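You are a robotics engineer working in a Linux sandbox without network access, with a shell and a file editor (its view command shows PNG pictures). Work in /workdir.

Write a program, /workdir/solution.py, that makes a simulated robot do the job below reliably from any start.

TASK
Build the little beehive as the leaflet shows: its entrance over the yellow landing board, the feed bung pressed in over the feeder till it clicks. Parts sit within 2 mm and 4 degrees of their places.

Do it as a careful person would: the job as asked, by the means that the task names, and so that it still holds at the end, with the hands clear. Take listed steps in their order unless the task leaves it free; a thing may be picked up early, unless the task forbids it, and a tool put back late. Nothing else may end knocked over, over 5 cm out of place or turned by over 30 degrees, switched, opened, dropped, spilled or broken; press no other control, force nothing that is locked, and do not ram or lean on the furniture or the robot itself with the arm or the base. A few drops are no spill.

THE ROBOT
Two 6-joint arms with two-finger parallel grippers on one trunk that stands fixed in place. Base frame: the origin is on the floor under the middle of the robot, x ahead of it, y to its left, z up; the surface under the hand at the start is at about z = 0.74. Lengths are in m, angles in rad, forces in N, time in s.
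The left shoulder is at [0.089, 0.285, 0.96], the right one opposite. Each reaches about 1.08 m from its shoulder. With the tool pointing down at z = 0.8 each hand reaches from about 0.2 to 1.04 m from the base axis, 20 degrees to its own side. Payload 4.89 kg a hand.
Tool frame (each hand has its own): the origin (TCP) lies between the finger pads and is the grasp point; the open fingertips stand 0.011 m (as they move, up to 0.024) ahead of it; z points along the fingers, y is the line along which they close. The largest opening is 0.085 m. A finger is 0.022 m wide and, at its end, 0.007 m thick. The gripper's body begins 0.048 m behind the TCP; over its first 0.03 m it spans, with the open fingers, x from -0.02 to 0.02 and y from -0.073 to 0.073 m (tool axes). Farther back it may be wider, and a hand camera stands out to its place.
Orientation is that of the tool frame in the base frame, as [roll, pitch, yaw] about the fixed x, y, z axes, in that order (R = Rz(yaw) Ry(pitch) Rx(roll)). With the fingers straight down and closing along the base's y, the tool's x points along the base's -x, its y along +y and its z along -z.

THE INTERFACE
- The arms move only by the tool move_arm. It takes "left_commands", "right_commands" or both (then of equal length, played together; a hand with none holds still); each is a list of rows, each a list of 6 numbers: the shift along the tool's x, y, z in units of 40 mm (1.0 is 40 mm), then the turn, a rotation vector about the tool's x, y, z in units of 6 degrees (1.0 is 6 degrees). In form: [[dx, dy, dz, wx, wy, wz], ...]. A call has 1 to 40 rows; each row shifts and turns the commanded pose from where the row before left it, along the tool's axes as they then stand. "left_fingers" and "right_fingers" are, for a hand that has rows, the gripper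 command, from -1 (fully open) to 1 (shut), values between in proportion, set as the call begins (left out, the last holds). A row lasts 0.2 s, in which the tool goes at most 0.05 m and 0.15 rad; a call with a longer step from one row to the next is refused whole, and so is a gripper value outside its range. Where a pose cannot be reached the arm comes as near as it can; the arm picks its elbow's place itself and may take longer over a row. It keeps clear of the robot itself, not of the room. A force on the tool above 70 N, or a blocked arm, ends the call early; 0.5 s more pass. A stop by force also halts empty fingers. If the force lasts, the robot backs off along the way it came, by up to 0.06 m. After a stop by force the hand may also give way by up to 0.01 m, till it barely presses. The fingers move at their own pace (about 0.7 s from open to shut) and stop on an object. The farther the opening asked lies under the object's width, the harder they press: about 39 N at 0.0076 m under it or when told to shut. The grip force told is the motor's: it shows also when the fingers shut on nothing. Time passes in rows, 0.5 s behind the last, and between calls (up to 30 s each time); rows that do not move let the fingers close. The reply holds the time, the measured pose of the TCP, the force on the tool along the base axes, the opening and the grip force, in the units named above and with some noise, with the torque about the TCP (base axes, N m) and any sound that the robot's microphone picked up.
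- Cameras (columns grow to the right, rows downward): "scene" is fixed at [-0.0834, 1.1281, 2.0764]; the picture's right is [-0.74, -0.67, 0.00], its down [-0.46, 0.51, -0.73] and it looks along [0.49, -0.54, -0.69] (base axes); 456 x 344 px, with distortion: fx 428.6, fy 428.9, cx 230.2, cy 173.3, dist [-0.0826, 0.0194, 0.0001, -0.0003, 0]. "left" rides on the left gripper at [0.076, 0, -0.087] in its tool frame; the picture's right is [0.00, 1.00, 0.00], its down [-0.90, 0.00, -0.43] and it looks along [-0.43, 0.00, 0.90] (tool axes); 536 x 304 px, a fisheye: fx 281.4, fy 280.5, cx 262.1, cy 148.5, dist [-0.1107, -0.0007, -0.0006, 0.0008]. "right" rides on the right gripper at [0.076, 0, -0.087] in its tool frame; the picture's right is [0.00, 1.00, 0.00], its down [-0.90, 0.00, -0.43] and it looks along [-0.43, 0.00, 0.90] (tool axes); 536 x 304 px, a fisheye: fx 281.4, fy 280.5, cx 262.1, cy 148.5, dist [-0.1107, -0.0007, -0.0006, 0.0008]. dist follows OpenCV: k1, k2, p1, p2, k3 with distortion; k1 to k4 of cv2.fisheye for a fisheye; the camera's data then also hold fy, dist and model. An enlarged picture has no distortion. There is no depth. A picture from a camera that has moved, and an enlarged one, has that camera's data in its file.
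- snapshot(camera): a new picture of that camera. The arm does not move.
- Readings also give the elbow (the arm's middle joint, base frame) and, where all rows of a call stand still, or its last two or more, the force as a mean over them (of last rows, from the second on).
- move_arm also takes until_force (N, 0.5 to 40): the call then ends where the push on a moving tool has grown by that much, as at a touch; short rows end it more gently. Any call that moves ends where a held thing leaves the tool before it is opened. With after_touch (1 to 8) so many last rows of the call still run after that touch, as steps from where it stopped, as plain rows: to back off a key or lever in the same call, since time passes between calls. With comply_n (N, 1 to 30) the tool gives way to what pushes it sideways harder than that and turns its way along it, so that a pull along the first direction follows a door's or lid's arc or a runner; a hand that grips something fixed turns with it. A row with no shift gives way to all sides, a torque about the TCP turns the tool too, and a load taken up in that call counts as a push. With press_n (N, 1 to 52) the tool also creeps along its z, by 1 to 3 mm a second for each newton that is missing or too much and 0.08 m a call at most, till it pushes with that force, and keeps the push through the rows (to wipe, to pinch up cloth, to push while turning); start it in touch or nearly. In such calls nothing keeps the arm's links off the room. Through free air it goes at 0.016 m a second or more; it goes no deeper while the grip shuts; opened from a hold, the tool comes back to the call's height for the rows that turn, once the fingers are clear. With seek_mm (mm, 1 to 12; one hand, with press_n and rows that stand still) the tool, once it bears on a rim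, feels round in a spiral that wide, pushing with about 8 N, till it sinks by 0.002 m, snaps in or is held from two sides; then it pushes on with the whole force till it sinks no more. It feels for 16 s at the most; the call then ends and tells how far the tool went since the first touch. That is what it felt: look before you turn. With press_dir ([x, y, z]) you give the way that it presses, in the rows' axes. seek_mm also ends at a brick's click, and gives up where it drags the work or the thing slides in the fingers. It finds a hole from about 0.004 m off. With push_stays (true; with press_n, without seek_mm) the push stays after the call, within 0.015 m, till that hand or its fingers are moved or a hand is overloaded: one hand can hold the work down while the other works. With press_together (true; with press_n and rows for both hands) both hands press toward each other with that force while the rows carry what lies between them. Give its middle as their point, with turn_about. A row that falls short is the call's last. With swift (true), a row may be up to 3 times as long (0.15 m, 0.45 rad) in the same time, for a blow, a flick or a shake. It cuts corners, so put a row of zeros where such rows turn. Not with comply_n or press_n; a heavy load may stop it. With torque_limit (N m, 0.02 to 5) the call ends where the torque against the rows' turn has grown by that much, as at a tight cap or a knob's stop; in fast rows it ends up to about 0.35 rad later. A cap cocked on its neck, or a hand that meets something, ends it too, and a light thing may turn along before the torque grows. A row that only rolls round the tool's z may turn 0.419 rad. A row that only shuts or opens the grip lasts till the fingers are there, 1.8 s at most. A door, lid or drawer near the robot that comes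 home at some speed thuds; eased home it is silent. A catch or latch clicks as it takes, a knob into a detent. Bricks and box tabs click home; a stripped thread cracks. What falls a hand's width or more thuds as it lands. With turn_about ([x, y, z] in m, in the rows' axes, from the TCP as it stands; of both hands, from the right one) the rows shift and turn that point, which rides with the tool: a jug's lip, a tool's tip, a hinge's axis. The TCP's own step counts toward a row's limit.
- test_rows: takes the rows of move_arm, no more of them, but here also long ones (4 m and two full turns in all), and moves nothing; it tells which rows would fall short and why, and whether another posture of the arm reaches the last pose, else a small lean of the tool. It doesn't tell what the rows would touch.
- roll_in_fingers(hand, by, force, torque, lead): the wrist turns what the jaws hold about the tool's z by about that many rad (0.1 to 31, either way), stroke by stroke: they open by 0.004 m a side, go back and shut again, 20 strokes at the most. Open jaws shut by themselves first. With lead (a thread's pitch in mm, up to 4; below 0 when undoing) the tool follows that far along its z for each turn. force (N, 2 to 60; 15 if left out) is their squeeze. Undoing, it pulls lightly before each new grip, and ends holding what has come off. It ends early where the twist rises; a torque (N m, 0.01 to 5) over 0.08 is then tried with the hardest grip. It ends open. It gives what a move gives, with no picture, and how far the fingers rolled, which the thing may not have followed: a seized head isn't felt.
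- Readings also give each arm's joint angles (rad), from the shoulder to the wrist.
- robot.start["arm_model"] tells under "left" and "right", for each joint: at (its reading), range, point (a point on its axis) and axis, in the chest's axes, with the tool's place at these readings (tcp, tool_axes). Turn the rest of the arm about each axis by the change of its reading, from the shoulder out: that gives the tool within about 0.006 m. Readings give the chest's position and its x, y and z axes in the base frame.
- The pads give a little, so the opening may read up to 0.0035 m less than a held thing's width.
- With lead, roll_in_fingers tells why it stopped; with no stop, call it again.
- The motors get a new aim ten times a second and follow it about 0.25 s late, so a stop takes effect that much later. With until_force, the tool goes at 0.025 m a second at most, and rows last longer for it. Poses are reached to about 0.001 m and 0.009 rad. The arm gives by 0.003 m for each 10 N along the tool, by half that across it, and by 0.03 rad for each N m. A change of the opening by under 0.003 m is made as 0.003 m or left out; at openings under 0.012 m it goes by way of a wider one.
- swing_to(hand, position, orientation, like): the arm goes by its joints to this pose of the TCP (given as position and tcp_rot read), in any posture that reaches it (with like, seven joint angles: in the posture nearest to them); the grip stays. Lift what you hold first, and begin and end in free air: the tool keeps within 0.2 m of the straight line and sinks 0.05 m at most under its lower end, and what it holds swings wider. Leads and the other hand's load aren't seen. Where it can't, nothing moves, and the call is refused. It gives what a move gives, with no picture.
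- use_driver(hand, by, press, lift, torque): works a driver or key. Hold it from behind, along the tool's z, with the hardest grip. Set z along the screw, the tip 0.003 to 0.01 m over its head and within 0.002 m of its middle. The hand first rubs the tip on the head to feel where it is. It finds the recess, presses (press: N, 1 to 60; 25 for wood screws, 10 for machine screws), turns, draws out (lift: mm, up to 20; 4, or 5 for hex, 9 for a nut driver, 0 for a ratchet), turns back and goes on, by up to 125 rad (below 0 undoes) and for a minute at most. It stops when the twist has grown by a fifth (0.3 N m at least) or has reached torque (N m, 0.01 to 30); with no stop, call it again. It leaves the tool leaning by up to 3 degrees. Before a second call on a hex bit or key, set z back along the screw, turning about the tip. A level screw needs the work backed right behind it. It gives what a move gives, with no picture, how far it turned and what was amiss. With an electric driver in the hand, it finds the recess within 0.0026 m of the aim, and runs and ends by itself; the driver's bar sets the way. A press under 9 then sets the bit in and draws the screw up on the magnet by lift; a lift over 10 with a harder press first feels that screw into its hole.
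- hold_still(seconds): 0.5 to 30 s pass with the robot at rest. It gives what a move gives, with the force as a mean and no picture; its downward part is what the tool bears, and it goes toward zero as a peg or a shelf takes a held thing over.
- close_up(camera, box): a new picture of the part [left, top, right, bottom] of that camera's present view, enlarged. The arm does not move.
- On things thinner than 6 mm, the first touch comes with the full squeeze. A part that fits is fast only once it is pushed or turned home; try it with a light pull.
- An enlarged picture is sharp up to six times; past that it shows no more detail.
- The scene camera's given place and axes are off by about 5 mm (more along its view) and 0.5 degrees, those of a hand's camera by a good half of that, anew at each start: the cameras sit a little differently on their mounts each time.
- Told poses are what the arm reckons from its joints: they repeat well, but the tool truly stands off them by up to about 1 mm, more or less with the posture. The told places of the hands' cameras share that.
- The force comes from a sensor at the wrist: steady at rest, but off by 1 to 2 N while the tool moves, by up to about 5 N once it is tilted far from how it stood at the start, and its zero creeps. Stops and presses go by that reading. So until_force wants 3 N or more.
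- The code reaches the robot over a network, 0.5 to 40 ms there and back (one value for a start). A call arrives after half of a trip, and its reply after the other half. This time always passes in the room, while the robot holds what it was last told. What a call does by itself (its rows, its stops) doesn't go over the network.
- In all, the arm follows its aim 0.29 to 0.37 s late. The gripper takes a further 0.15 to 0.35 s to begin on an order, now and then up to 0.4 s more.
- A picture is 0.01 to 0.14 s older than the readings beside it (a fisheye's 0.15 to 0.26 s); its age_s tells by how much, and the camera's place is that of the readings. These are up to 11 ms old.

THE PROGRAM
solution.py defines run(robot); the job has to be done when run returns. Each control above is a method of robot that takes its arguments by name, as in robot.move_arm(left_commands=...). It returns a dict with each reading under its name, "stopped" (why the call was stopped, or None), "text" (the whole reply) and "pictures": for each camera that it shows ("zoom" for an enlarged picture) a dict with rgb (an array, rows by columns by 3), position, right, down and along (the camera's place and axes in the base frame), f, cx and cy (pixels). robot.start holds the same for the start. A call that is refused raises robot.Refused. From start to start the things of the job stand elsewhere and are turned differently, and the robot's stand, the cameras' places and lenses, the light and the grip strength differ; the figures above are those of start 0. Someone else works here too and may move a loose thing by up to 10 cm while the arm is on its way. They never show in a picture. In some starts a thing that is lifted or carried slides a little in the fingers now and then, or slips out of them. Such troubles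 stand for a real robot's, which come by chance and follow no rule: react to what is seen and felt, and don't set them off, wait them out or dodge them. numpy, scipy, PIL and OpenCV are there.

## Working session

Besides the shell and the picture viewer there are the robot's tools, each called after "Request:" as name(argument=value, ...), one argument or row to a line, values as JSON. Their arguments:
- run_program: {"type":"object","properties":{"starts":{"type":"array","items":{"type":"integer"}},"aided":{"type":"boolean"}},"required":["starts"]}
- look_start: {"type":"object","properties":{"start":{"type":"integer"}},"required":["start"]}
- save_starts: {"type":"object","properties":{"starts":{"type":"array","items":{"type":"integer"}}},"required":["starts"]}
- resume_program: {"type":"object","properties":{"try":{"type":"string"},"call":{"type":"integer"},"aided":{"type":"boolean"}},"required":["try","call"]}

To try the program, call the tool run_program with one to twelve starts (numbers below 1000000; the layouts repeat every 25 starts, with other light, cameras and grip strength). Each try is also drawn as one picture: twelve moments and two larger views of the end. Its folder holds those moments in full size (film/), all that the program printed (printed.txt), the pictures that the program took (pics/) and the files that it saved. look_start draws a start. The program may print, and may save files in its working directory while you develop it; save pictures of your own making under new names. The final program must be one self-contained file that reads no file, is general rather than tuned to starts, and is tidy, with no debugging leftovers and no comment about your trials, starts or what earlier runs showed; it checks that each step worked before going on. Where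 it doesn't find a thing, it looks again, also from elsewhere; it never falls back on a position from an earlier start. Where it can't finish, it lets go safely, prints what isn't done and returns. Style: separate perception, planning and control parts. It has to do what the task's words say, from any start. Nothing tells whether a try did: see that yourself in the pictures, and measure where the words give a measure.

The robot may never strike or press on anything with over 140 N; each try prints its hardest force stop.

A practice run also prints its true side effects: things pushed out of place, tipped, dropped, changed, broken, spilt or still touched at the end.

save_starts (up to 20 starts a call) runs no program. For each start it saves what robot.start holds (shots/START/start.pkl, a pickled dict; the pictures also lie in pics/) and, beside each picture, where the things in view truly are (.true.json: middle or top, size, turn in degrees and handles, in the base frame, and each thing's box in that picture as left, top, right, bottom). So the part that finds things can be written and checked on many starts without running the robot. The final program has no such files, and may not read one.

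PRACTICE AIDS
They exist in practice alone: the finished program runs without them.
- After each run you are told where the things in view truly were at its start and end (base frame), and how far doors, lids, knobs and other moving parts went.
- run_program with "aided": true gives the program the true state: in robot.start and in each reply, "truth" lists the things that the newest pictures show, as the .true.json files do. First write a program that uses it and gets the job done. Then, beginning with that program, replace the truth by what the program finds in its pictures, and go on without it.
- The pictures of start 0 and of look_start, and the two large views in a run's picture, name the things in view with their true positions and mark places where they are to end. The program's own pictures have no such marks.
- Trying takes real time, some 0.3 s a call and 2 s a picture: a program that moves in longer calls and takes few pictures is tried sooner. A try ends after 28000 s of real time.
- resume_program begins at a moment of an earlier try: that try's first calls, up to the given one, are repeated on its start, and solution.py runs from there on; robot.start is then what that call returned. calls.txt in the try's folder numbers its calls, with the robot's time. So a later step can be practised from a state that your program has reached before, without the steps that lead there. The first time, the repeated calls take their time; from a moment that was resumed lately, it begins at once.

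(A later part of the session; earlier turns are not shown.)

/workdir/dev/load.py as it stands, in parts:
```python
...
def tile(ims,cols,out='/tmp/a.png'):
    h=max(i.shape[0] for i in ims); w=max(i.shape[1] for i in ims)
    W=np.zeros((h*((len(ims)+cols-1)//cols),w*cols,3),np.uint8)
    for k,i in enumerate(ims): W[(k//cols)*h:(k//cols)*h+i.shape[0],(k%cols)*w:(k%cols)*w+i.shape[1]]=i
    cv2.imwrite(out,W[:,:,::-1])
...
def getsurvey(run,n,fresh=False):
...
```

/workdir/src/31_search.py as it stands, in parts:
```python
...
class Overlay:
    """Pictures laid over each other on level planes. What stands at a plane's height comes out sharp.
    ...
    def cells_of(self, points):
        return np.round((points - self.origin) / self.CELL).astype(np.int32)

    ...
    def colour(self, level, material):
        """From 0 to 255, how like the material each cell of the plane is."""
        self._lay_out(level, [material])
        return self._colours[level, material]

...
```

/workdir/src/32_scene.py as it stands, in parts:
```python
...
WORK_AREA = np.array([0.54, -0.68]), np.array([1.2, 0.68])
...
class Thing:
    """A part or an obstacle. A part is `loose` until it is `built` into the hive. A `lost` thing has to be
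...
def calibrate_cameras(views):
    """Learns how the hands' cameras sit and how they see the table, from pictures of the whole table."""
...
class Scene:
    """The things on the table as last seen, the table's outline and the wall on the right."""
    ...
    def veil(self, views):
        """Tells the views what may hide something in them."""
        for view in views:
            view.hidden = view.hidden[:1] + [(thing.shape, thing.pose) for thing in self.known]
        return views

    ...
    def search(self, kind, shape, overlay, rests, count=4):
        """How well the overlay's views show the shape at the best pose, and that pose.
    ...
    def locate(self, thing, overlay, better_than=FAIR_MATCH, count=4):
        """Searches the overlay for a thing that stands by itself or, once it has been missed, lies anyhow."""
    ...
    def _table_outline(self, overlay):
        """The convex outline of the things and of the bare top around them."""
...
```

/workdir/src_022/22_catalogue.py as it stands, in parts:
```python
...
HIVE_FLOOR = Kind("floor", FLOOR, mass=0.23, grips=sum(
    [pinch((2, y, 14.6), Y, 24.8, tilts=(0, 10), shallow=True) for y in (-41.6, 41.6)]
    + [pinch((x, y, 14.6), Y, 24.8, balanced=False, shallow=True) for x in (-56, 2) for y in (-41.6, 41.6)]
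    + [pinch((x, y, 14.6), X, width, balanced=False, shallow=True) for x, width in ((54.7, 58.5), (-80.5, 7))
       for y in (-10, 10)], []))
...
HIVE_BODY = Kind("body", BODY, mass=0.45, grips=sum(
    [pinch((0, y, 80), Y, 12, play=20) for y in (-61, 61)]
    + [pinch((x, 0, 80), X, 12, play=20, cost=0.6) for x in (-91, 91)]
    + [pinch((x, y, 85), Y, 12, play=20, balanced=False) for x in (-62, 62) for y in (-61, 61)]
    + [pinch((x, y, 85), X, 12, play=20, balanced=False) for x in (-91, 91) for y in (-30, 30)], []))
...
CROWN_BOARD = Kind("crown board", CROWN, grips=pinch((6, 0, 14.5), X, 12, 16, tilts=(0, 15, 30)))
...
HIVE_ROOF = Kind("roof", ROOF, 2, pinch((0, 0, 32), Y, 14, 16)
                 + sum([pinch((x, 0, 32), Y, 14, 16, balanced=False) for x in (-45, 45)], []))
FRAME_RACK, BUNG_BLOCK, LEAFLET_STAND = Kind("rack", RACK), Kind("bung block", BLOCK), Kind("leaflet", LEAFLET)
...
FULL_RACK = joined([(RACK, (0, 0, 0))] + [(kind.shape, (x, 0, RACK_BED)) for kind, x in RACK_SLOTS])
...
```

```bash
cd /workdir; cat src/31_search.py; cat src/22_catalogue.py; cat dev/load.py dev/st.py
```

```text
# ======================================================================================
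# Perception: searching an area for a part
# ======================================================================================


def table_tone(views):
    """The usual colour of the table's top in these pictures."""
    spots = np.array(list(itertools.product(np.arange(0.68, 1.0, 0.01), np.arange(-0.5, 0.5, 0.01), [TABLE_Z])))
    tones = np.vstack([sample(view.tones, view.project(spots[view.sees(spots)])[None])[0] for view in views])
    tone = np.median(tones, axis=0)
    for width in (0.1, 0.06, 0.04):
        tone = np.median(tones[np.abs(tones - tone)[:, :2].max(1) < width], axis=0)
    return tone * [1, 1, 0]


class Overlay:
    """Pictures laid over each other on level planes. What stands at a plane's height comes out sharp.
    The things that the views know of are left out if it is `masked`. The maps are kept as bytes, to save memory."""
    CELL = 3 * MM
    LEVEL = 4 * MM
    DIRECTIONS = 12

    def __init__(self, views, low, high, margin=0.14, masked=True):
        self.views, self.pad = views, int(margin / self.CELL)
        self.origin = np.asarray(low[:2]) - self.pad * self.CELL
        quarter = np.ceil(((np.asarray(high[:2]) - low[:2]) / self.CELL + 2 * self.pad) / 4).astype(int)
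        self.size = 4 * quarter - 2 * self.pad
        self.coarse_grid = self.points_of(4 * np.indices(quarter).transpose(1, 2, 0) + 1.5)
        self.masks = [self._clear_pixels(view, view.hidden if masked else view.hidden[:1]) for view in views]
        self.tensors = [self._edge_tensor(view) for view in views]
        self._colours, self._edges = {}, {}

    def points_of(self, cells):
        return self.origin + self.CELL * np.asarray(cells)

    def cells_of(self, points):
        return np.round((points - self.origin) / self.CELL).astype(np.int32)

    @staticmethod
    def _clear_pixels(view, hidden):
        mask = np.ascontiguousarray(view.covers(np.indices(view.rgb.shape[1::-1]).T), np.uint8)
        for shape, place in hidden:
            for low, high in zip(shape.low, shape.high):
                points = apply(place, list(itertools.product(*np.linspace(low, high, 3).T)))
                points = points[apply(inverse(view.camera), points)[:, 2] > 0.01]
                if len(points):
                    cv2.fillConvexPoly(mask, cv2.convexHull(view.project(points).astype(np.int32)), 0)
        return cv2.erode(mask, np.ones((5, 5)))

    @staticmethod
    def _edge_tensor(view):
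        scale = view.focal[0] / max(0.1, view.eye[2] - TABLE_Z)
        gx, gy = view.gradients(1.2 * MM * scale)
        tensor = np.dstack([(gx * gx).sum(2), (gx * gy).sum(2), (gy * gy).sum(2)])
        tensor /= tensor[..., :1] + tensor[..., 2:] + 0.12 ** 2
        return cv2.GaussianBlur(tensor, (0, 0), 1.5 * MM * scale).astype(np.float16)

    def _sights(self, level):
        """For each view that sees the plane: the part of the plane that it sees well, where the cells of that part are
        in the picture, and how much the view counts there."""
        height = TABLE_Z + level * self.LEVEL
        points = np.dstack([self.coarse_grid, np.full(self.coarse_grid.shape[:2], height)])
        for view, mask, tensor in zip(self.views, self.masks, self.tensors):
            pixels = view.project(points).astype(np.float32)
            weight = (abs(view.eye[2] - height) / np.linalg.norm(points - view.eye, axis=2)).astype(np.float32) ** 6
            left, top, width, depth = cv2.boundingRect(cv2.dilate(np.uint8(view.covers(pixels) & (weight > 0.002)), None))
            if width:
                pixels, weight = (cv2.resize(image[top:top + depth, left:left + width], None, fx=4, fy=4)
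                                  for image in (pixels, weight))
                part = np.s_[4 * top:4 * (top + depth), 4 * left:4 * (left + width)]
                yield view, tensor, part, pixels, weight * sample(mask, pixels)

    def _lay_out(self, level, materials):
        """Works out a plane's edges and its likeness to the materials, as far as they aren't known yet."""
        materials = [material for material in materials if (level, material) not in self._colours]
        if level in self._edges and not materials:
            return
        sums = np.zeros((3 + len(materials), *(self.size + 2 * self.pad)), np.float32)
        for view, tensor, part, pixels, weight in self._sights(level):
            sums[0][part] += weight
            if level not in self._edges:
                for total, value in zip(sums[1:], self._edge_vector(tensor, pixels)):
                    total[part] += weight * value
            for total, material in zip(sums[3:], materials):
                total[part] += weight * view.likeness(sample(view.tones, pixels), material)
        means = sums[1:] / (sums[0] + 0.01)
        self._edges.setdefault(level, np.int8(127 * means[:2]))
        self._colours.update({(level, material): np.uint8(255 * mean) for material, mean in zip(materials, means[2:])})

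    @staticmethod
    def _edge_vector(tensor, pixels):
        """Edge strength times the cosine and the sine of twice the direction of the edge's normal in the plane."""
        a, b, c = cv2.split(sample(tensor.astype(np.float32), pixels))
        (ux, vx), (uy, vy) = (cv2.split(np.gradient(pixels, axis=k)) for k in (0, 1))
        xx, yy = a * ux * ux + 2 * b * ux * vx + c * vx * vx, a * uy * uy + 2 * b * uy * vy + c * vy * vy
        xy = a * ux * uy + b * (ux * vy + uy * vx) + c * vx * vy
        share = (a + c) / (np.abs(xx + yy) + 1e-9)
        return np.clip(share * (xx - yy), -1, 1), np.clip(share * 2 * xy, -1, 1)

    def colour(self, level, material):
        """From 0 to 255, how like the material each cell of the plane is."""
        self._lay_out(level, [material])
        return self._colours[level, material]

    def edge(self, level, direction):
        """From 0 to 255, how strong an edge in that direction each cell of the plane has."""
        angle, (cosine, sine) = 2 * np.pi * direction / self.DIRECTIONS, self._edges[level]
        return cv2.addWeighted(cosine, -2 * np.cos(angle), sine, -2 * np.sin(angle), 0, dtype=cv2.CV_8U)

    def _template(self, shape, rest):
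        eye = apply(inverse(rest), [0, 0, 50.0])
        points, tangents = shape.outline(eye)
        tangents = tangents @ rest[:3, :3].T
        level = np.flatnonzero(np.abs(tangents[:, 2]) < 0.7)
        level = level[np.linspace(0, len(level) - 1, min(90, len(level))).astype(int)]
        edges = apply(rest, points[level]), np.arctan2(tangents[level, 1], tangents[level, 0])
        points, materials = shape.patches(eye)
        chosen = []
        for material in np.unique(materials):
            same = np.flatnonzero(materials == material)
            chosen.extend(same[np.linspace(0, len(same) - 1, int(2 * np.sqrt(len(same)))).astype(int)])
        return edges, (apply(rest, points[chosen]), materials[chosen])

    def _gather(self, maps, points):
        total = np.zeros(self.size, np.uint16)
        cells = np.clip(self.pad + np.round(points[:, :2] / self.CELL).astype(int), 0, 2 * self.pad)
        for image, (i, j) in zip(maps, cells):
            total += image[i:i + self.size[0], j:j + self.size[1]]
        return total.astype(np.float32)

    def candidates(self, shape, rest, yaws, count):
        """The likeliest poses of the shape, lying like `rest` (a pose over the table) but turned by any of yaws."""
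        (edge_points, headings), (patch_points, materials) = self._template(shape, rest)
        edge_levels, patch_levels = (np.round(p[:, 2] / self.LEVEL).astype(int) for p in (edge_points, patch_points))
        for level in np.unique(np.r_[edge_levels, patch_levels]):
            self._lay_out(level, np.unique(materials[patch_levels == level]))
        colours, edge = list(map(self.colour, patch_levels, materials)), functools.lru_cache(100)(self.edge)
        best, best_yaw = np.zeros(self.size, np.float32), np.zeros(self.size)
        for yaw in yaws:
            directions = np.round((headings + yaw) / np.pi * self.DIRECTIONS).astype(int) % self.DIRECTIONS
            turn = rot_z(yaw).T
            score = (self._gather(map(edge, edge_levels, directions), edge_points @ turn)
                     * self._gather(colours, patch_points @ turn))
            best_yaw[score > best] = yaw
            best = np.maximum(best, score)
        found = []
        while len(found) < count and best.any():
            i, j = np.unravel_index(best.argmax(), best.shape)
            found.append(flat_pose(*self.points_of([i + self.pad, j + self.pad]), best_yaw[i, j]) @ rest)
            best[max(0, i - 5):i + 6, max(0, j - 5):j + 6] = 0
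        return found


@dataclasses.dataclass(eq=False)
class Grip:
    """A way to hold a part. Only a `balanced` grip can lift it; the others can drag it.
    A `shallow` grip is taken with the fingertips right down on the part."""
    tool: np.ndarray
    width: float
    opening: float
    cost: float
    balanced: bool
    shallow: bool


def pinch(point, closing, width, play=12, tilts=(0, 15, 30, 45), down=(0, 0, -1), cost=0.0, balanced=True,
          shallow=False):
    """Grips that close along `closing` on something `width` mm wide. They come from `down`, or tilted
    from it about the closing line, and their fingertips go as deep as the point (mm)."""
    grips, down = [], np.array(down, float)
    for tilt, side in itertools.product({sign * t * DEG for t in tilts for sign in (1, -1)}, (1, -1)):
        across = side * np.array(closing, float)
        along = rot(tilt * across) @ down
        tip = (np.array(point) - down * (11 * abs(np.sin(tilt)) + 6 * np.cos(tilt)) + 6 * along) * MM
        tool = pose(tip - along * fingertip_ahead(width * MM), np.c_[np.cross(across, along), across, along])
        effort = cost + 3 * tilt ** 2 + abs(tilt) * (6 if shallow else 1)
        grips.append(Grip(tool, width * MM, min(width + play, 85) * MM, effort, balanced, shallow))
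    return grips


def pinch_round(height, width, down=(0, 0, -1), cost=0.0):
    closings = [(np.cos(angle), np.sin(angle), 0) for angle in np.arange(6) * np.pi / 6]
    return [grip for closing in closings for grip in pinch((0, 0, height), closing, width, 12, (0, 15, 30), down, cost)]


def pinch_lying(height, width, past_middle):
    """Grips on a round part that lies on its side."""
    return pinch((0, -past_middle, height), X, width, tilts=(0, 15, 30), down=(0, -1, 0), cost=2)


def pinch_ends(half_length, heights, width):
    """Grips on the upright ends of a board or a frame, for when it leans on something."""
    return [grip for side, height in itertools.product((1, -1), heights)
            for grip in pinch((0, side * half_length, height), X, width, 7, (30, 45, 60), (0, -side, 0), cost=3)]


def lying(shape, rotation=None, lift=0.0):
    """The shape's pose over the table's top when it rests on it, turned like this, with its middle at the origin."""
    place = pose(rotation=rotation)
    middle = apply(place, shape.centre)
    return shifted(place, [-middle[0], -middle[1], lift - height_over_table(shape, shifted(place, TABLE_Z * UP))])


def tipped(shape, axis, angles):
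    return [lying(shape, rot(np.multiply(axis, angle * DEG))) for angle in angles]


@dataclasses.dataclass(eq=False)
class Kind:
    """A kind of part. `turns` is in how many turns about its z it looks the same, `rests` are the ways it is
    laid down, and `tumbles` further ways it may lie after a fall. One that `tips` may end leaning at any angle
    about its y. `mass` (kg) is given where it matters. A round part counts as one of ROUND turns."""
    name: str
    shape: Shape
    turns: int = 1
    grips: list = ()
    rests: list = ()
    tumbles: list = ()
    tips: bool = False
    mass: float = 0.0

    def __post_init__(self):
        self.rests, self.tumbles = list(self.rests) or [lying(self.shape)], list(self.tumbles)

    def alike(self, place):
        return [place @ pose(rotation=rot_z(2 * np.pi * k / self.turns)) for k in range(self.turns)]


ROUND = 12
RACK_BED = 8

HIVE_FLOOR = Kind("floor", FLOOR, mass=0.23, grips=sum(
    [pinch((2, y, 14.6), Y, 24.8, tilts=(0, 10), shallow=True) for y in (-41.6, 41.6)]
    + [pinch((x, y, 14.6), Y, 24.8, balanced=False, shallow=True) for x in (-56, 2) for y in (-41.6, 41.6)]
    + [pinch((x, y, 14.6), X, width, balanced=False, shallow=True) for x, width in ((54.7, 58.5), (-80.5, 7))
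       for y in (-10, 10)], []))
MESH_SCREEN = Kind("mesh screen", MESH, 2, pinch((0, 0, 6), Y, 6, tilts=(0, 15, 30)))
HIVE_BODY = Kind("body", BODY, mass=0.45, grips=sum(
    [pinch((0, y, 80), Y, 12, play=20) for y in (-61, 61)]
    + [pinch((x, 0, 80), X, 12, play=20, cost=0.6) for x in (-91, 91)]
    + [pinch((x, y, 85), Y, 12, play=20, balanced=False) for x in (-62, 62) for y in (-61, 61)]
    + [pinch((x, y, 85), X, 12, play=20, balanced=False) for x in (-91, 91) for y in (-30, 30)], []))
ENTRANCE_SLIDE = Kind("entrance slide", SLIDE, grips=sum(
    [pinch((0, y, z), X, 54, play, (0, 15, 30), (0, -1, 0), abs(z - 32) / 20 + (y + 7) / 8 + 2 / play)
     for y in (-7, -3) for z in (14, 24, 32, 42, 52) for play in (7, 14)]
    + [pinch((0, y, 58), X, 17.4, tilts=(0, 10, 20), cost=(-16 - y) / 10) for y in (-16, -19)]
    + [pinch((0, -5, 65), X, 17.4, down=Y, tilts=(0, 25, 50), cost=1)], []),
    rests=tipped(SLIDE, X, (73, 50, 95, -90)), tumbles=[lying(SLIDE, lift=RACK_BED * MM)])
DIVISION_BOARD = Kind("division board", DIVISION, 2, rests=[lying(DIVISION, lift=RACK_BED * MM)],
                      tumbles=tipped(DIVISION, Y, (90,)), tips=True,
                      grips=pinch((0, 0, 80), X, 6, tilts=(0, 15, 30)) + pinch((0, 0, 89), X, 6, 8, (0, 15), cost=2)
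                      + pinch_ends(42, (50, 80), 6))
FONDANT_FEEDER = Kind("feeder", FEEDER, 2, pinch((0, 0, 78), Y, 6, 16, tilts=(0, 10)))
WAX_FRAME = Kind("wax frame", FRAME, 2, grips=sum(
    [pinch((0, 0, z), X, 18, 10, tilts=(0, 15, 30), cost=(z - 68) / 7) for z in (68, 71, 73)]
    + [pinch((-3 * side, y, 40.5), Z, 81, tilts=(0, 15), down=(-side, 0, 0), cost=3)
       for side in (1, -1) for y in (-33, 33)]
    + [pinch((1.6 * side, y, 28), Y, 6, tilts=(0, 15, 30), down=(-side, 0, 0), cost=4)
       for side in (1, -1) for y in (-45, 45)]
    + [pinch_ends(38, (30, 50), 15)], []),
    rests=[lying(FRAME, lift=RACK_BED * MM)], tumbles=tipped(FRAME, Y, (90,)), tips=True)
CROWN_BOARD = Kind("crown board", CROWN, grips=pinch((6, 0, 14.5), X, 12, 16, tilts=(0, 15, 30)))
FEED_BUNG = Kind("feed bung", BUNG, ROUND, tumbles=tipped(BUNG, X, (180, 90)),
                 grips=pinch_round(14, 35.6) + pinch_round(8, 28, Z, 2)
                 + pinch_lying(-2, 28, 12) + pinch_lying(19, 35.6, 12))
CELL_PLUG = Kind("cell plug", PLUG, ROUND, tumbles=tipped(PLUG, X, (180, 72, 90)),
                 grips=pinch_round(22, 21.6) + pinch_round(16, 13.6, Z, 2)
                 + pinch_lying(5, 13.6, 7) + pinch_lying(28, 21.6, 7))
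HIVE_ROOF = Kind("roof", ROOF, 2, pinch((0, 0, 32), Y, 14, 16)
                 + sum([pinch((x, 0, 32), Y, 14, 16, balanced=False) for x in (-45, 45)], []))
FRAME_RACK, BUNG_BLOCK, LEAFLET_STAND = Kind("rack", RACK), Kind("bung block", BLOCK), Kind("leaflet", LEAFLET)

RACK_SLOTS = [(DIVISION_BOARD, 88), (WAX_FRAME, 42), (WAX_FRAME, -4), (WAX_FRAME, -50)]
FULL_RACK = joined([(RACK, (0, 0, 0))] + [(kind.shape, (x, 0, RACK_BED)) for kind, x in RACK_SLOTS])


@dataclasses.dataclass(eq=False)
class Step:
    """A step of the leaflet: the part goes to `seat` in the frame of the part `host`, coming down the
    last `depth` within it. It may be let go up to `drop` above its seat. All in mm.

    A part that `covers` its host hides it from the hand's camera. One with a `stand_off` is held that far
    aside while it is measured. One that `clicks` has to be pressed home."""
    kind: Kind
    host: Kind
    seat: tuple
    depth: float
    drop: float = 0.0
    covers: bool = False
    stand_off: tuple = (0, 0, 0)
    clicks: bool = False

    def goals(self, host):
        return self.kind.alike(host @ pose(np.array(self.seat) * MM))


STEPS = [
    Step(MESH_SCREEN, HIVE_FLOOR, (-25.8, 0, 14), 6),
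    Step(HIVE_BODY, HIVE_FLOOR, (0, 0, 14), 6, covers=True),
    Step(ENTRANCE_SLIDE, HIVE_BODY, (-49.5, -70.5, 0), 51, stand_off=(0, -6, 0)),
    Step(DIVISION_BOARD, HIVE_BODY, (38, 0, 6), 104),
    Step(FONDANT_FEEDER, HIVE_BODY, (65.4, 0, 6), 104),
    Step(WAX_FRAME, HIVE_BODY, (10, 0, 22), 88, 12),
    Step(WAX_FRAME, HIVE_BODY, (-26, 0, 22), 88, 12),
    Step(WAX_FRAME, HIVE_BODY, (-62, 0, 22), 88, 12),
    Step(CROWN_BOARD, HIVE_BODY, (0, 0, 106), 4, covers=True),
    Step(FEED_BUNG, CROWN_BOARD, (60.2, 0, 1), 11, clicks=True),
    Step(CELL_PLUG, CROWN_BOARD, (-44, 0, -7), 19),
    Step(HIVE_ROOF, CROWN_BOARD, (0, 0, 8), 22, covers=True),
]


import glob, pickle, json, sys, os
_src=''.join(open(f).read() for f in sorted(glob.glob('/workdir/src/*.py'))+['/workdir/dev/debug.py'])
exec(compile(_src,'solution','exec'),globals())
def overlay(view,items,scale=1,col=(0,255,0)):
    im=np.ascontiguousarray(np.clip(view.rgb*(110/view.rgb.mean()),0,255).astype(np.uint8))
    if scale!=1: im=cv2.resize(im,None,fx=scale,fy=scale,interpolation=cv2.INTER_CUBIC)
    for shape,place in items:
        p,_=shape.outline(apply(inverse(place),view.eye))
        p=apply(place,p); p=p[view.sees(p,skip=shape)]
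        for q in (view.project(p)+0.5)*scale-0.5:
            cv2.circle(im,(int(q[0]*16),int(q[1]*16)),12,col,-1,cv2.LINE_AA,4)
    return im
def tile(ims,cols,out='/tmp/a.png'):
    h=max(i.shape[0] for i in ims); w=max(i.shape[1] for i in ims)
    W=np.zeros((h*((len(ims)+cols-1)//cols),w*cols,3),np.uint8)
    for k,i in enumerate(ims): W[(k//cols)*h:(k//cols)*h+i.shape[0],(k%cols)*w:(k%cols)*w+i.shape[1]]=i
    cv2.imwrite(out,W[:,:,::-1])
def getview(run,name,cal=None):
    cal=cal or pickle.load(open(f'/workdir/runs/{run}/cal.pkl','rb'))
    z=pickle.load(open(f'/workdir/runs/{run}/{name}.pkl','rb'))
    c=Camera(); c.mount=cal[z['hand']]; v=View(z,c,z['hand'],pose(z['position'],np.array([z['right'],z['down'],z['along']]).T)@inverse(CAMERA_IN_TOOL),0.085); v.hidden=[]; v.truth=z.get('truth'); v.z=z
    return v,cal.get(name.rsplit('_',1)[0])
def ortho(v,T,axis,val,ra,rb,k=4,tick=10,gain=None):
    ia,ib=[i for i in range(3) if i!=axis]
    A,B=np.meshgrid(np.arange(ra[0],ra[1],1/k),np.arange(rb[1],rb[0],-1/k))
    P=np.zeros(A.shape+(3,)); P[...,ia]=A; P[...,ib]=B; P[...,axis]=val
    im=cv2.remap(v.rgb,v.project(apply(T,P*MM)).astype(np.float32),None,cv2.INTER_CUBIC)
    im=np.clip(im*(gain or 120/v.rgb.mean()),0,255).astype(np.uint8); o=im.copy()
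    for a in range(int(np.ceil(ra[0]/tick))*tick,ra[1],tick):
        x=int((a-ra[0])*k); cv2.line(o,(x,0),(x,9999),(0,255,255),1); 
    for b in range(int(np.ceil(rb[0]/tick))*tick,rb[1],tick):
        y=int((rb[1]-b)*k); cv2.line(o,(0,y),(9999,y),(0,255,255),1)
    im=cv2.addWeighted(im,0.8,o,0.2,0)
    for a in range(int(np.ceil(ra[0]/tick))*tick,ra[1],tick): cv2.putText(im,str(a),(int((a-ra[0])*k)-8,12),0,0.35,(255,255,255),1)
    for b in range(int(np.ceil(rb[0]/tick))*tick,rb[1],tick): cv2.putText(im,str(b),(2,int((rb[1]-b)*k)+4),0,0.35,(255,255,255),1)
    return im
def unraw(d,mounts):
    v=View.__new__(View); v.__dict__.update(d); v.source=mounts[d['hand']]; v._gradients=(None,None); v.told=v.tool@CAMERA_IN_TOOL
    v.hidden=[(hand_shape(v.opening,False),v.tool)] if v.hand else []
    return v
def all_truth(start):
    d={}
    for c in ('scene','left','right'):
        for t in json.load(open(f'/workdir/shots/{start%25}/pics/000_{c}.true.json'))['things']: d[(t['name'],tuple(t['centre']))]=t
    return list(d.values())
KINDS={k.name:k for k in list(globals().values()) if isinstance(k,Kind)}
class _Boxes(Shape):
    def __init__(s,low,high): s.low,s.high=low,high
def getfit(run,n):
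    d=pickle.load(open(glob.glob(f'/workdir/runs/{run}*/f{n:03d}.pkl')[0],'rb'))
    c=Camera(); c.mount=d['mount']; c.table_tone=d['tone']
    if 'jpg' in d: d['rgb']=cv2.imdecode(d['jpg'],1)
    v=View.__new__(View); v.truth=d.get('truth'); v.__dict__.update({k:d[k] for k in 'told focal middle model dist rgb hand tool opening'.split()}); v.source=c; v._gradients=(None,None)
    v.hidden=[(_Boxes(l,h),p) for b,l,h,p in d['hidden']]
    return v,KINDS[d['kind']],d['before'],d['after']
def getsurvey(run,n,fresh=False):
    d=pickle.load(open(glob.glob(f'/workdir/runs/{run}*/survey{n}.pkl')[0],'rb'))
    cams={h:Camera() for h in HANDS}
    if not fresh:
        for h in HANDS: cams[h].mount,cams[h].table_tone=d['cams'][h]
    vs=[unraw(x,cams) for x in d['views']]
    sc=Scene(); sc.table=d['table']
    for n_,p,b,l in d['things']:
        t=Thing(KINDS[n_],p); t.built,t.lost=b,l; sc.things.append(t)
    if sc.table is not None: sc.wall_y=sc.table[:,0,1].min()-WALL_BEYOND_TABLE
    return vs,sc
def getviews(run,n):
    """all the views of a fit, and its record"""
    v,kind,before,after=getfit(run,n)
    d=pickle.load(open(glob.glob(f'/workdir/runs/{run}*/f{n:03d}.pkl')[0],'rb')); vs=[v]
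    for m in d.get('more',[]):
        w=View.__new__(View); w.__dict__.update({k:m[k] for k in 'told focal middle model dist hand tool opening'.split()}); w.rgb=cv2.imdecode(m['jpg'],1); w.source=v.source; w._gradients=(None,None)
        w.hidden=[(hand_shape(w.opening,False),w.tool)]+v.hidden[1:]; vs.append(w)
    return vs,kind,before,after,d
from load import *
from dims import truth_pose,PARTS
import time
NAMES={'floor':'hive floor','body':'hive body','feeder':'fondant feeder','roof':'hive roof','rack':'frame rack'}
def errors(scene,s):
    tr=all_truth(s); out=[]
    for th in scene.things:
        n=NAMES.get(th.kind.name,th.kind.name)
        Ts=[truth_pose(t) if th.kind.grips else flat_pose(*t['centre'][:2],t['yaw']*DEG) for t in tr if t['name']==n]
        if not Ts: out.append(f"{n[:5]}@{th.pose[:2,3].round(2)}"); continue
        e=min(Ts,key=lambda q:distance(q,th.pose)); a=min(turn_between(q,th.pose) for q in th.kind.alike(e))
        out.append(f"{th.kind.name[:5]} {distance(e,th.pose)/MM:.1f}/{0 if th.kind.turns==12 else a/DEG:.1f}")
    return out
if __name__=='__main__':
  for s in map(int,sys.argv[1:]):
    m={c:Camera() for c in HANDS}
    d=pickle.load(open(f'/workdir/runs/011_start{s}/data.pkl','rb'))
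    vs=[unraw(x,m) for x in d['survey']+d['turn']]
    t0=time.time(); sc=Scene(); miss=sc.take_stock(vs)
    print('\n',s,round(time.time()-t0),miss and [k.name for k in miss],*errors(sc,s),sep=', '); print('   table',sc.table[:,0].min(0).round(2),sc.table[:,0].max(0).round(2))
    print('   cams',*[np.r_[c.mount[:3,3]/MM,rot_vector(c.mount[:3,:3])/DEG].round(2) for c in m.values()])
```

```bash
cd /workdir; head -30 runs/022_start42/log.txt; head -30 runs/022_start43/log.txt
```

```text
  locate body q0.33 (needs 0.14) [1.087 0.127 0.74 ]
  locate roof q0.55 (needs 0.14) [ 0.869 -0.348  0.74 ]
  locate crown board q0.48 (needs 0.14) [ 0.69  -0.315  0.74 ]
  locate floor q0.39 (needs 0.14) [ 0.833 -0.025  0.74 ]
  locate feeder q0.38 (needs 0.14) [0.668 0.011 0.74 ]
  locate mesh screen q0.52 (needs 0.14) [ 0.659 -0.121  0.74 ]
  locate feed bung q0.45 (needs 0.14) [ 0.611 -0.521  0.74 ]
  locate cell plug q0.33 (needs 0.14) [ 0.593 -0.456  0.74 ]
  locate entrance slide q0.47 (needs 0.14) [0.694 0.342 0.74 ]
  locate bung block q0.42 (needs 0.14) [ 0.695 -0.475  0.74 ]
cams [ 1.8  1.4  1.2 -0.  -0.  -0.1] [ 1.7 -0.8 -0.8 -0.   0.  -0.2] 16 wall -0.77 real 176
site [0.72 0.04] -90
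shift feeder left to [0.745 0.475] cost 0.0
  #1 update feeder q0.43 d[ 0.1  0.2 -0.2] r[-0.  -0.   0.1] | err[-1.   1.  -0.3] yaw 0.2 tilt 0
  #2 grasped feeder q0.24 d[-0.4 -0.4 -0. ] r[-0.  -0.  -1.3] | err[-0.4 -0.4  0.3] yaw 1.4 tilt 0
    bias [ 0.4 -0.9 -2. ] [ 0.3  0.1 -1.1]
  #3 held 0.48* 0.49 0.49 feeder q0.48 d[ 0.3 -0.   0.1] r[0.1 0.2 0.2] | err[ 1.1 -0.9  0.5] yaw 1.0 tilt 0
shift floor right to [0.72 0.04] cost 0.0
  #4 update floor q0.48 d[-0.3  0.2  0.1] r[-0.  -0.  -0.2] | err[-1.  1. -0.] yaw 0.2 tilt 0
  #5 grasped floor q0.42 d[-0.1  0.3 -0. ] r[-0. -0.  0.] | err[ 1.1 -0.5  0. ] yaw 0.2 tilt 0
    bias [-0.1  0.1  0.4] [ 0.   0.4 -0. ]
  #6 held 0.36* 0.37 0.39 floor q0.36 d[-0.   0.  -0.3] r[0.1 0.1 0.1] | err[ 0.5 -0.2 -0.2] yaw -0.2 tilt 0
STEP mesh screen left tilt 0 cost 0.5 t=122.4
  #7 update mesh screen q0.32 d[1.1 0.9 0.1] r[ 0.  -0.   0.1] | err[0.3 1.6 0.2] yaw 0.5 tilt 0
  #8 grasped mesh screen q0.54 d[-0.1  0.1 -0. ] r[ 0.3  0.  -0. ] | err[-1.7 -0.2 -0.2] yaw -0.5 tilt 0
    bias [-0.3 -0.   1. ] [0.  0.1 0.1]
  #9 held 0.57* 0.56 0.56 mesh screen q0.57 d[ 0.2 -0.1  0.1] r[0.1 0.  0. ] | err[-1.2  0.3 -0.3] yaw -0.0 tilt 0
  #10 update floor q0.39 d[-0.3  0.4 -0.1] r[ 0.   0.  -0.5] | err[-0.3  1.4 -0.1] yaw -0.5 tilt 0
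  lowered: over 0.2 of 6, off [ 0.2 -0.3] F [ 0.2 -1.  -0.2]
  #11 inspect mesh screen q0.35 d[-0.3  0.6  0. ] r[-0.  0. -0.] | err[-1.3  0.5 -0.1] yaw -0.5 tilt 0
  locate body q0.40 (needs 0.14) [0.976 0.285 0.74 ]
  locate roof q0.50 (needs 0.14) [ 0.935 -0.226  0.74 ]
  locate crown board q0.45 (needs 0.14) [ 0.722 -0.24   0.74 ]
  locate floor q0.36 (needs 0.14) [0.905 0.037 0.74 ]
  locate feeder q0.29 (needs 0.14) [0.72  0.096 0.74 ]
  locate mesh screen q0.35 (needs 0.14) [ 0.725 -0.066  0.74 ]
  locate feed bung q0.32 (needs 0.14) [ 0.792 -0.51   0.74 ]
  locate cell plug q0.40 (needs 0.14) [ 0.664 -0.375  0.74 ]
  locate entrance slide q0.21 (needs 0.14) [0.697 0.358 0.74 ]
  locate bung block q0.42 (needs 0.14) [ 0.744 -0.425  0.74 ]
cams [ 0.4  3.4 -0.1 -0.1  0.2  0.1] [-1.5 -1.5  6.3 -0.  -0.2  0.3] 16 wall -0.73 real 198
site [0.76 0.  ] 0
shift feeder left to [0.845 0.425] cost 0.0
  #1 update feeder q0.34 d[-0.1  0.3 -0. ] r[0.  0.  0.2] | err[-0.7  0.3 -0.1] yaw -0.1 tilt 0
  #2 grasped feeder q0.44 d[-0.2  0.5  0.1] r[ 0.1 -0.  -0.1] | err[ 0.6 -0.2  0.2] yaw -0.0 tilt 0
    bias [ 0.4  0.  -0.9] [0.1 0.  0. ]
  #3 held 0.56* 0.57 0.57 feeder q0.56 d[ 0.   0.  -0.1] r[0.1 0.  0.1] | err[ 0.1 -0.2 -0. ] yaw -0.3 tilt 0
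shift mesh screen left to [0.72 0.5 ] cost 0.3
  #4 update mesh screen q0.36 d[0.8 0.8 0.1] r[ 0.  -0.  -0.1] | err[0.7 0.9 0.2] yaw 0.2 tilt 0
  #5 grasped mesh screen q0.42 d[-0.5  0.  -0. ] r[ 0.3  0.  -0.1] | err[-1.5  0.2 -0.2] yaw 0.3 tilt 0
    bias [-0.5  0.1  2.4] [-0.   0.1  0. ]
  #6 held 0.45* 0.50 0.49 mesh screen q0.45 d[ 0.1 -0.2  0.1] r[ 0.1 -0.1  0. ] | err[-1.4  0.6  0.6] yaw -0.1 tilt 0
shift floor left to [0.76 0.  ] cost 1.3
  #7 update floor q0.47 d[0.3 0.4 0. ] r[ 0.  -0.   0.1] | err[-0.4 -0.2 -0.1] yaw 0.0 tilt 0
  #8 grasped floor q0.44 d[-0.4  0.7 -0.1] r[0.1 0.  0.1] | err[-0.4 -0.5  0. ] yaw -0.1 tilt 0
    bias [-0.1 -0.   0.9] [ 0.5 -0.1  0.1]
  #9 held 0.49* 0.49 0.50 floor q0.49 d[-0.3  0.1  0.2] r[ 0.1 -0.1 -0.2] | err[-0.2 -0.5 -0.1] yaw -0.0 tilt 0
STEP mesh screen left tilt 0 cost 0.5 t=161.7
  #10 update mesh screen q0.41 d[-0.2 -1.1  0. ] r[ 0.  -0.  -0.4] | err[ 0.8 -0.1  0. ] yaw -0.4 tilt 0
  #11 grasped mesh screen q0.48 d[-0.6  1.1 -0. ] r[-0.1 -0.1  0.2] | err[-1.4 -0.  -0.1] yaw -0.5 tilt 0
```

```bash
cd /workdir/dev; export OMP_NUM_THREADS=1; cat > tb.py <<'E'
from load import *
import load
load.dbg=lambda *a:None
ims=[]
for a in sys.argv[1:]:
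    run,n=a.split(':'); vs,sc=getsurvey(run,int(n),False)
    d=pickle.load(open(glob.glob(f'/workdir/runs/{run}*/survey{int(n)}.pkl')[0],'rb'))
    sc=Scene(); calibrate_cameras(sc.veil(vs))
    o=Overlay(vs,*WORK_AREA)
    sc.things=[Thing(k) for k in (HIVE_BODY,HIVE_ROOF,CROWN_BOARD,HIVE_FLOOR)]
    for t in sc.things: sc.locate(t,o,count=2)
    q,rack=sc.search(FRAME_RACK,FULL_RACK,o,FRAME_RACK.rests); sc.things.append(Thing(FRAME_RACK,rack))
    T=sc._table_outline(o)
    im=cv2.cvtColor(o.colour(0,'table'),cv2.COLOR_GRAY2RGB)
    cv2.polylines(im,[o.cells_of(T[:,0])[:,::-1].copy()],True,(255,0,0),1)
    ims.append(im[::-1,::-1])
    print(a,T[:,0].min(0),T[:,0].max(0))
tile(ims,2)
E
python3 tb.py 022_start42:1 022_start45:1 022_start46:1 022_start43:1; grep locate ../runs/022_start4[56]/log.txt | grep feeder | head
```

```text
022_start42:1 [ 0.612      -0.46549737] [1.242 0.559]
022_start45:1 [ 0.5982098 -0.623    ] [1.185 0.607]
022_start46:1 [ 0.612 -0.479] [1.245 0.757]
022_start43:1 [ 0.64895433 -0.626     ] [1.293 0.607]
../runs/022_start45/log.txt:  locate feeder q0.14 (needs 0.14) [ 0.563 -0.474  0.74 ]
../runs/022_start46/log.txt:  locate feeder q0.21 (needs 0.14) [0.563 0.573 0.74 ]
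../runs/022_start46/log.txt:  locate feeder q0.08 (needs 0.14) [0.563 0.407 0.74 ]
../runs/022_start46/log.txt:  locate feeder q0.07 (needs 0.14) [0.551 0.437 0.74 ]
../runs/022_start46/log.txt:  locate feeder q0.22 (needs 0.14) [0.563 0.573 0.74 ]
../runs/022_start46/log.txt:  locate feeder q0.08 (needs 0.14) [0.567 0.481 0.74 ]
```

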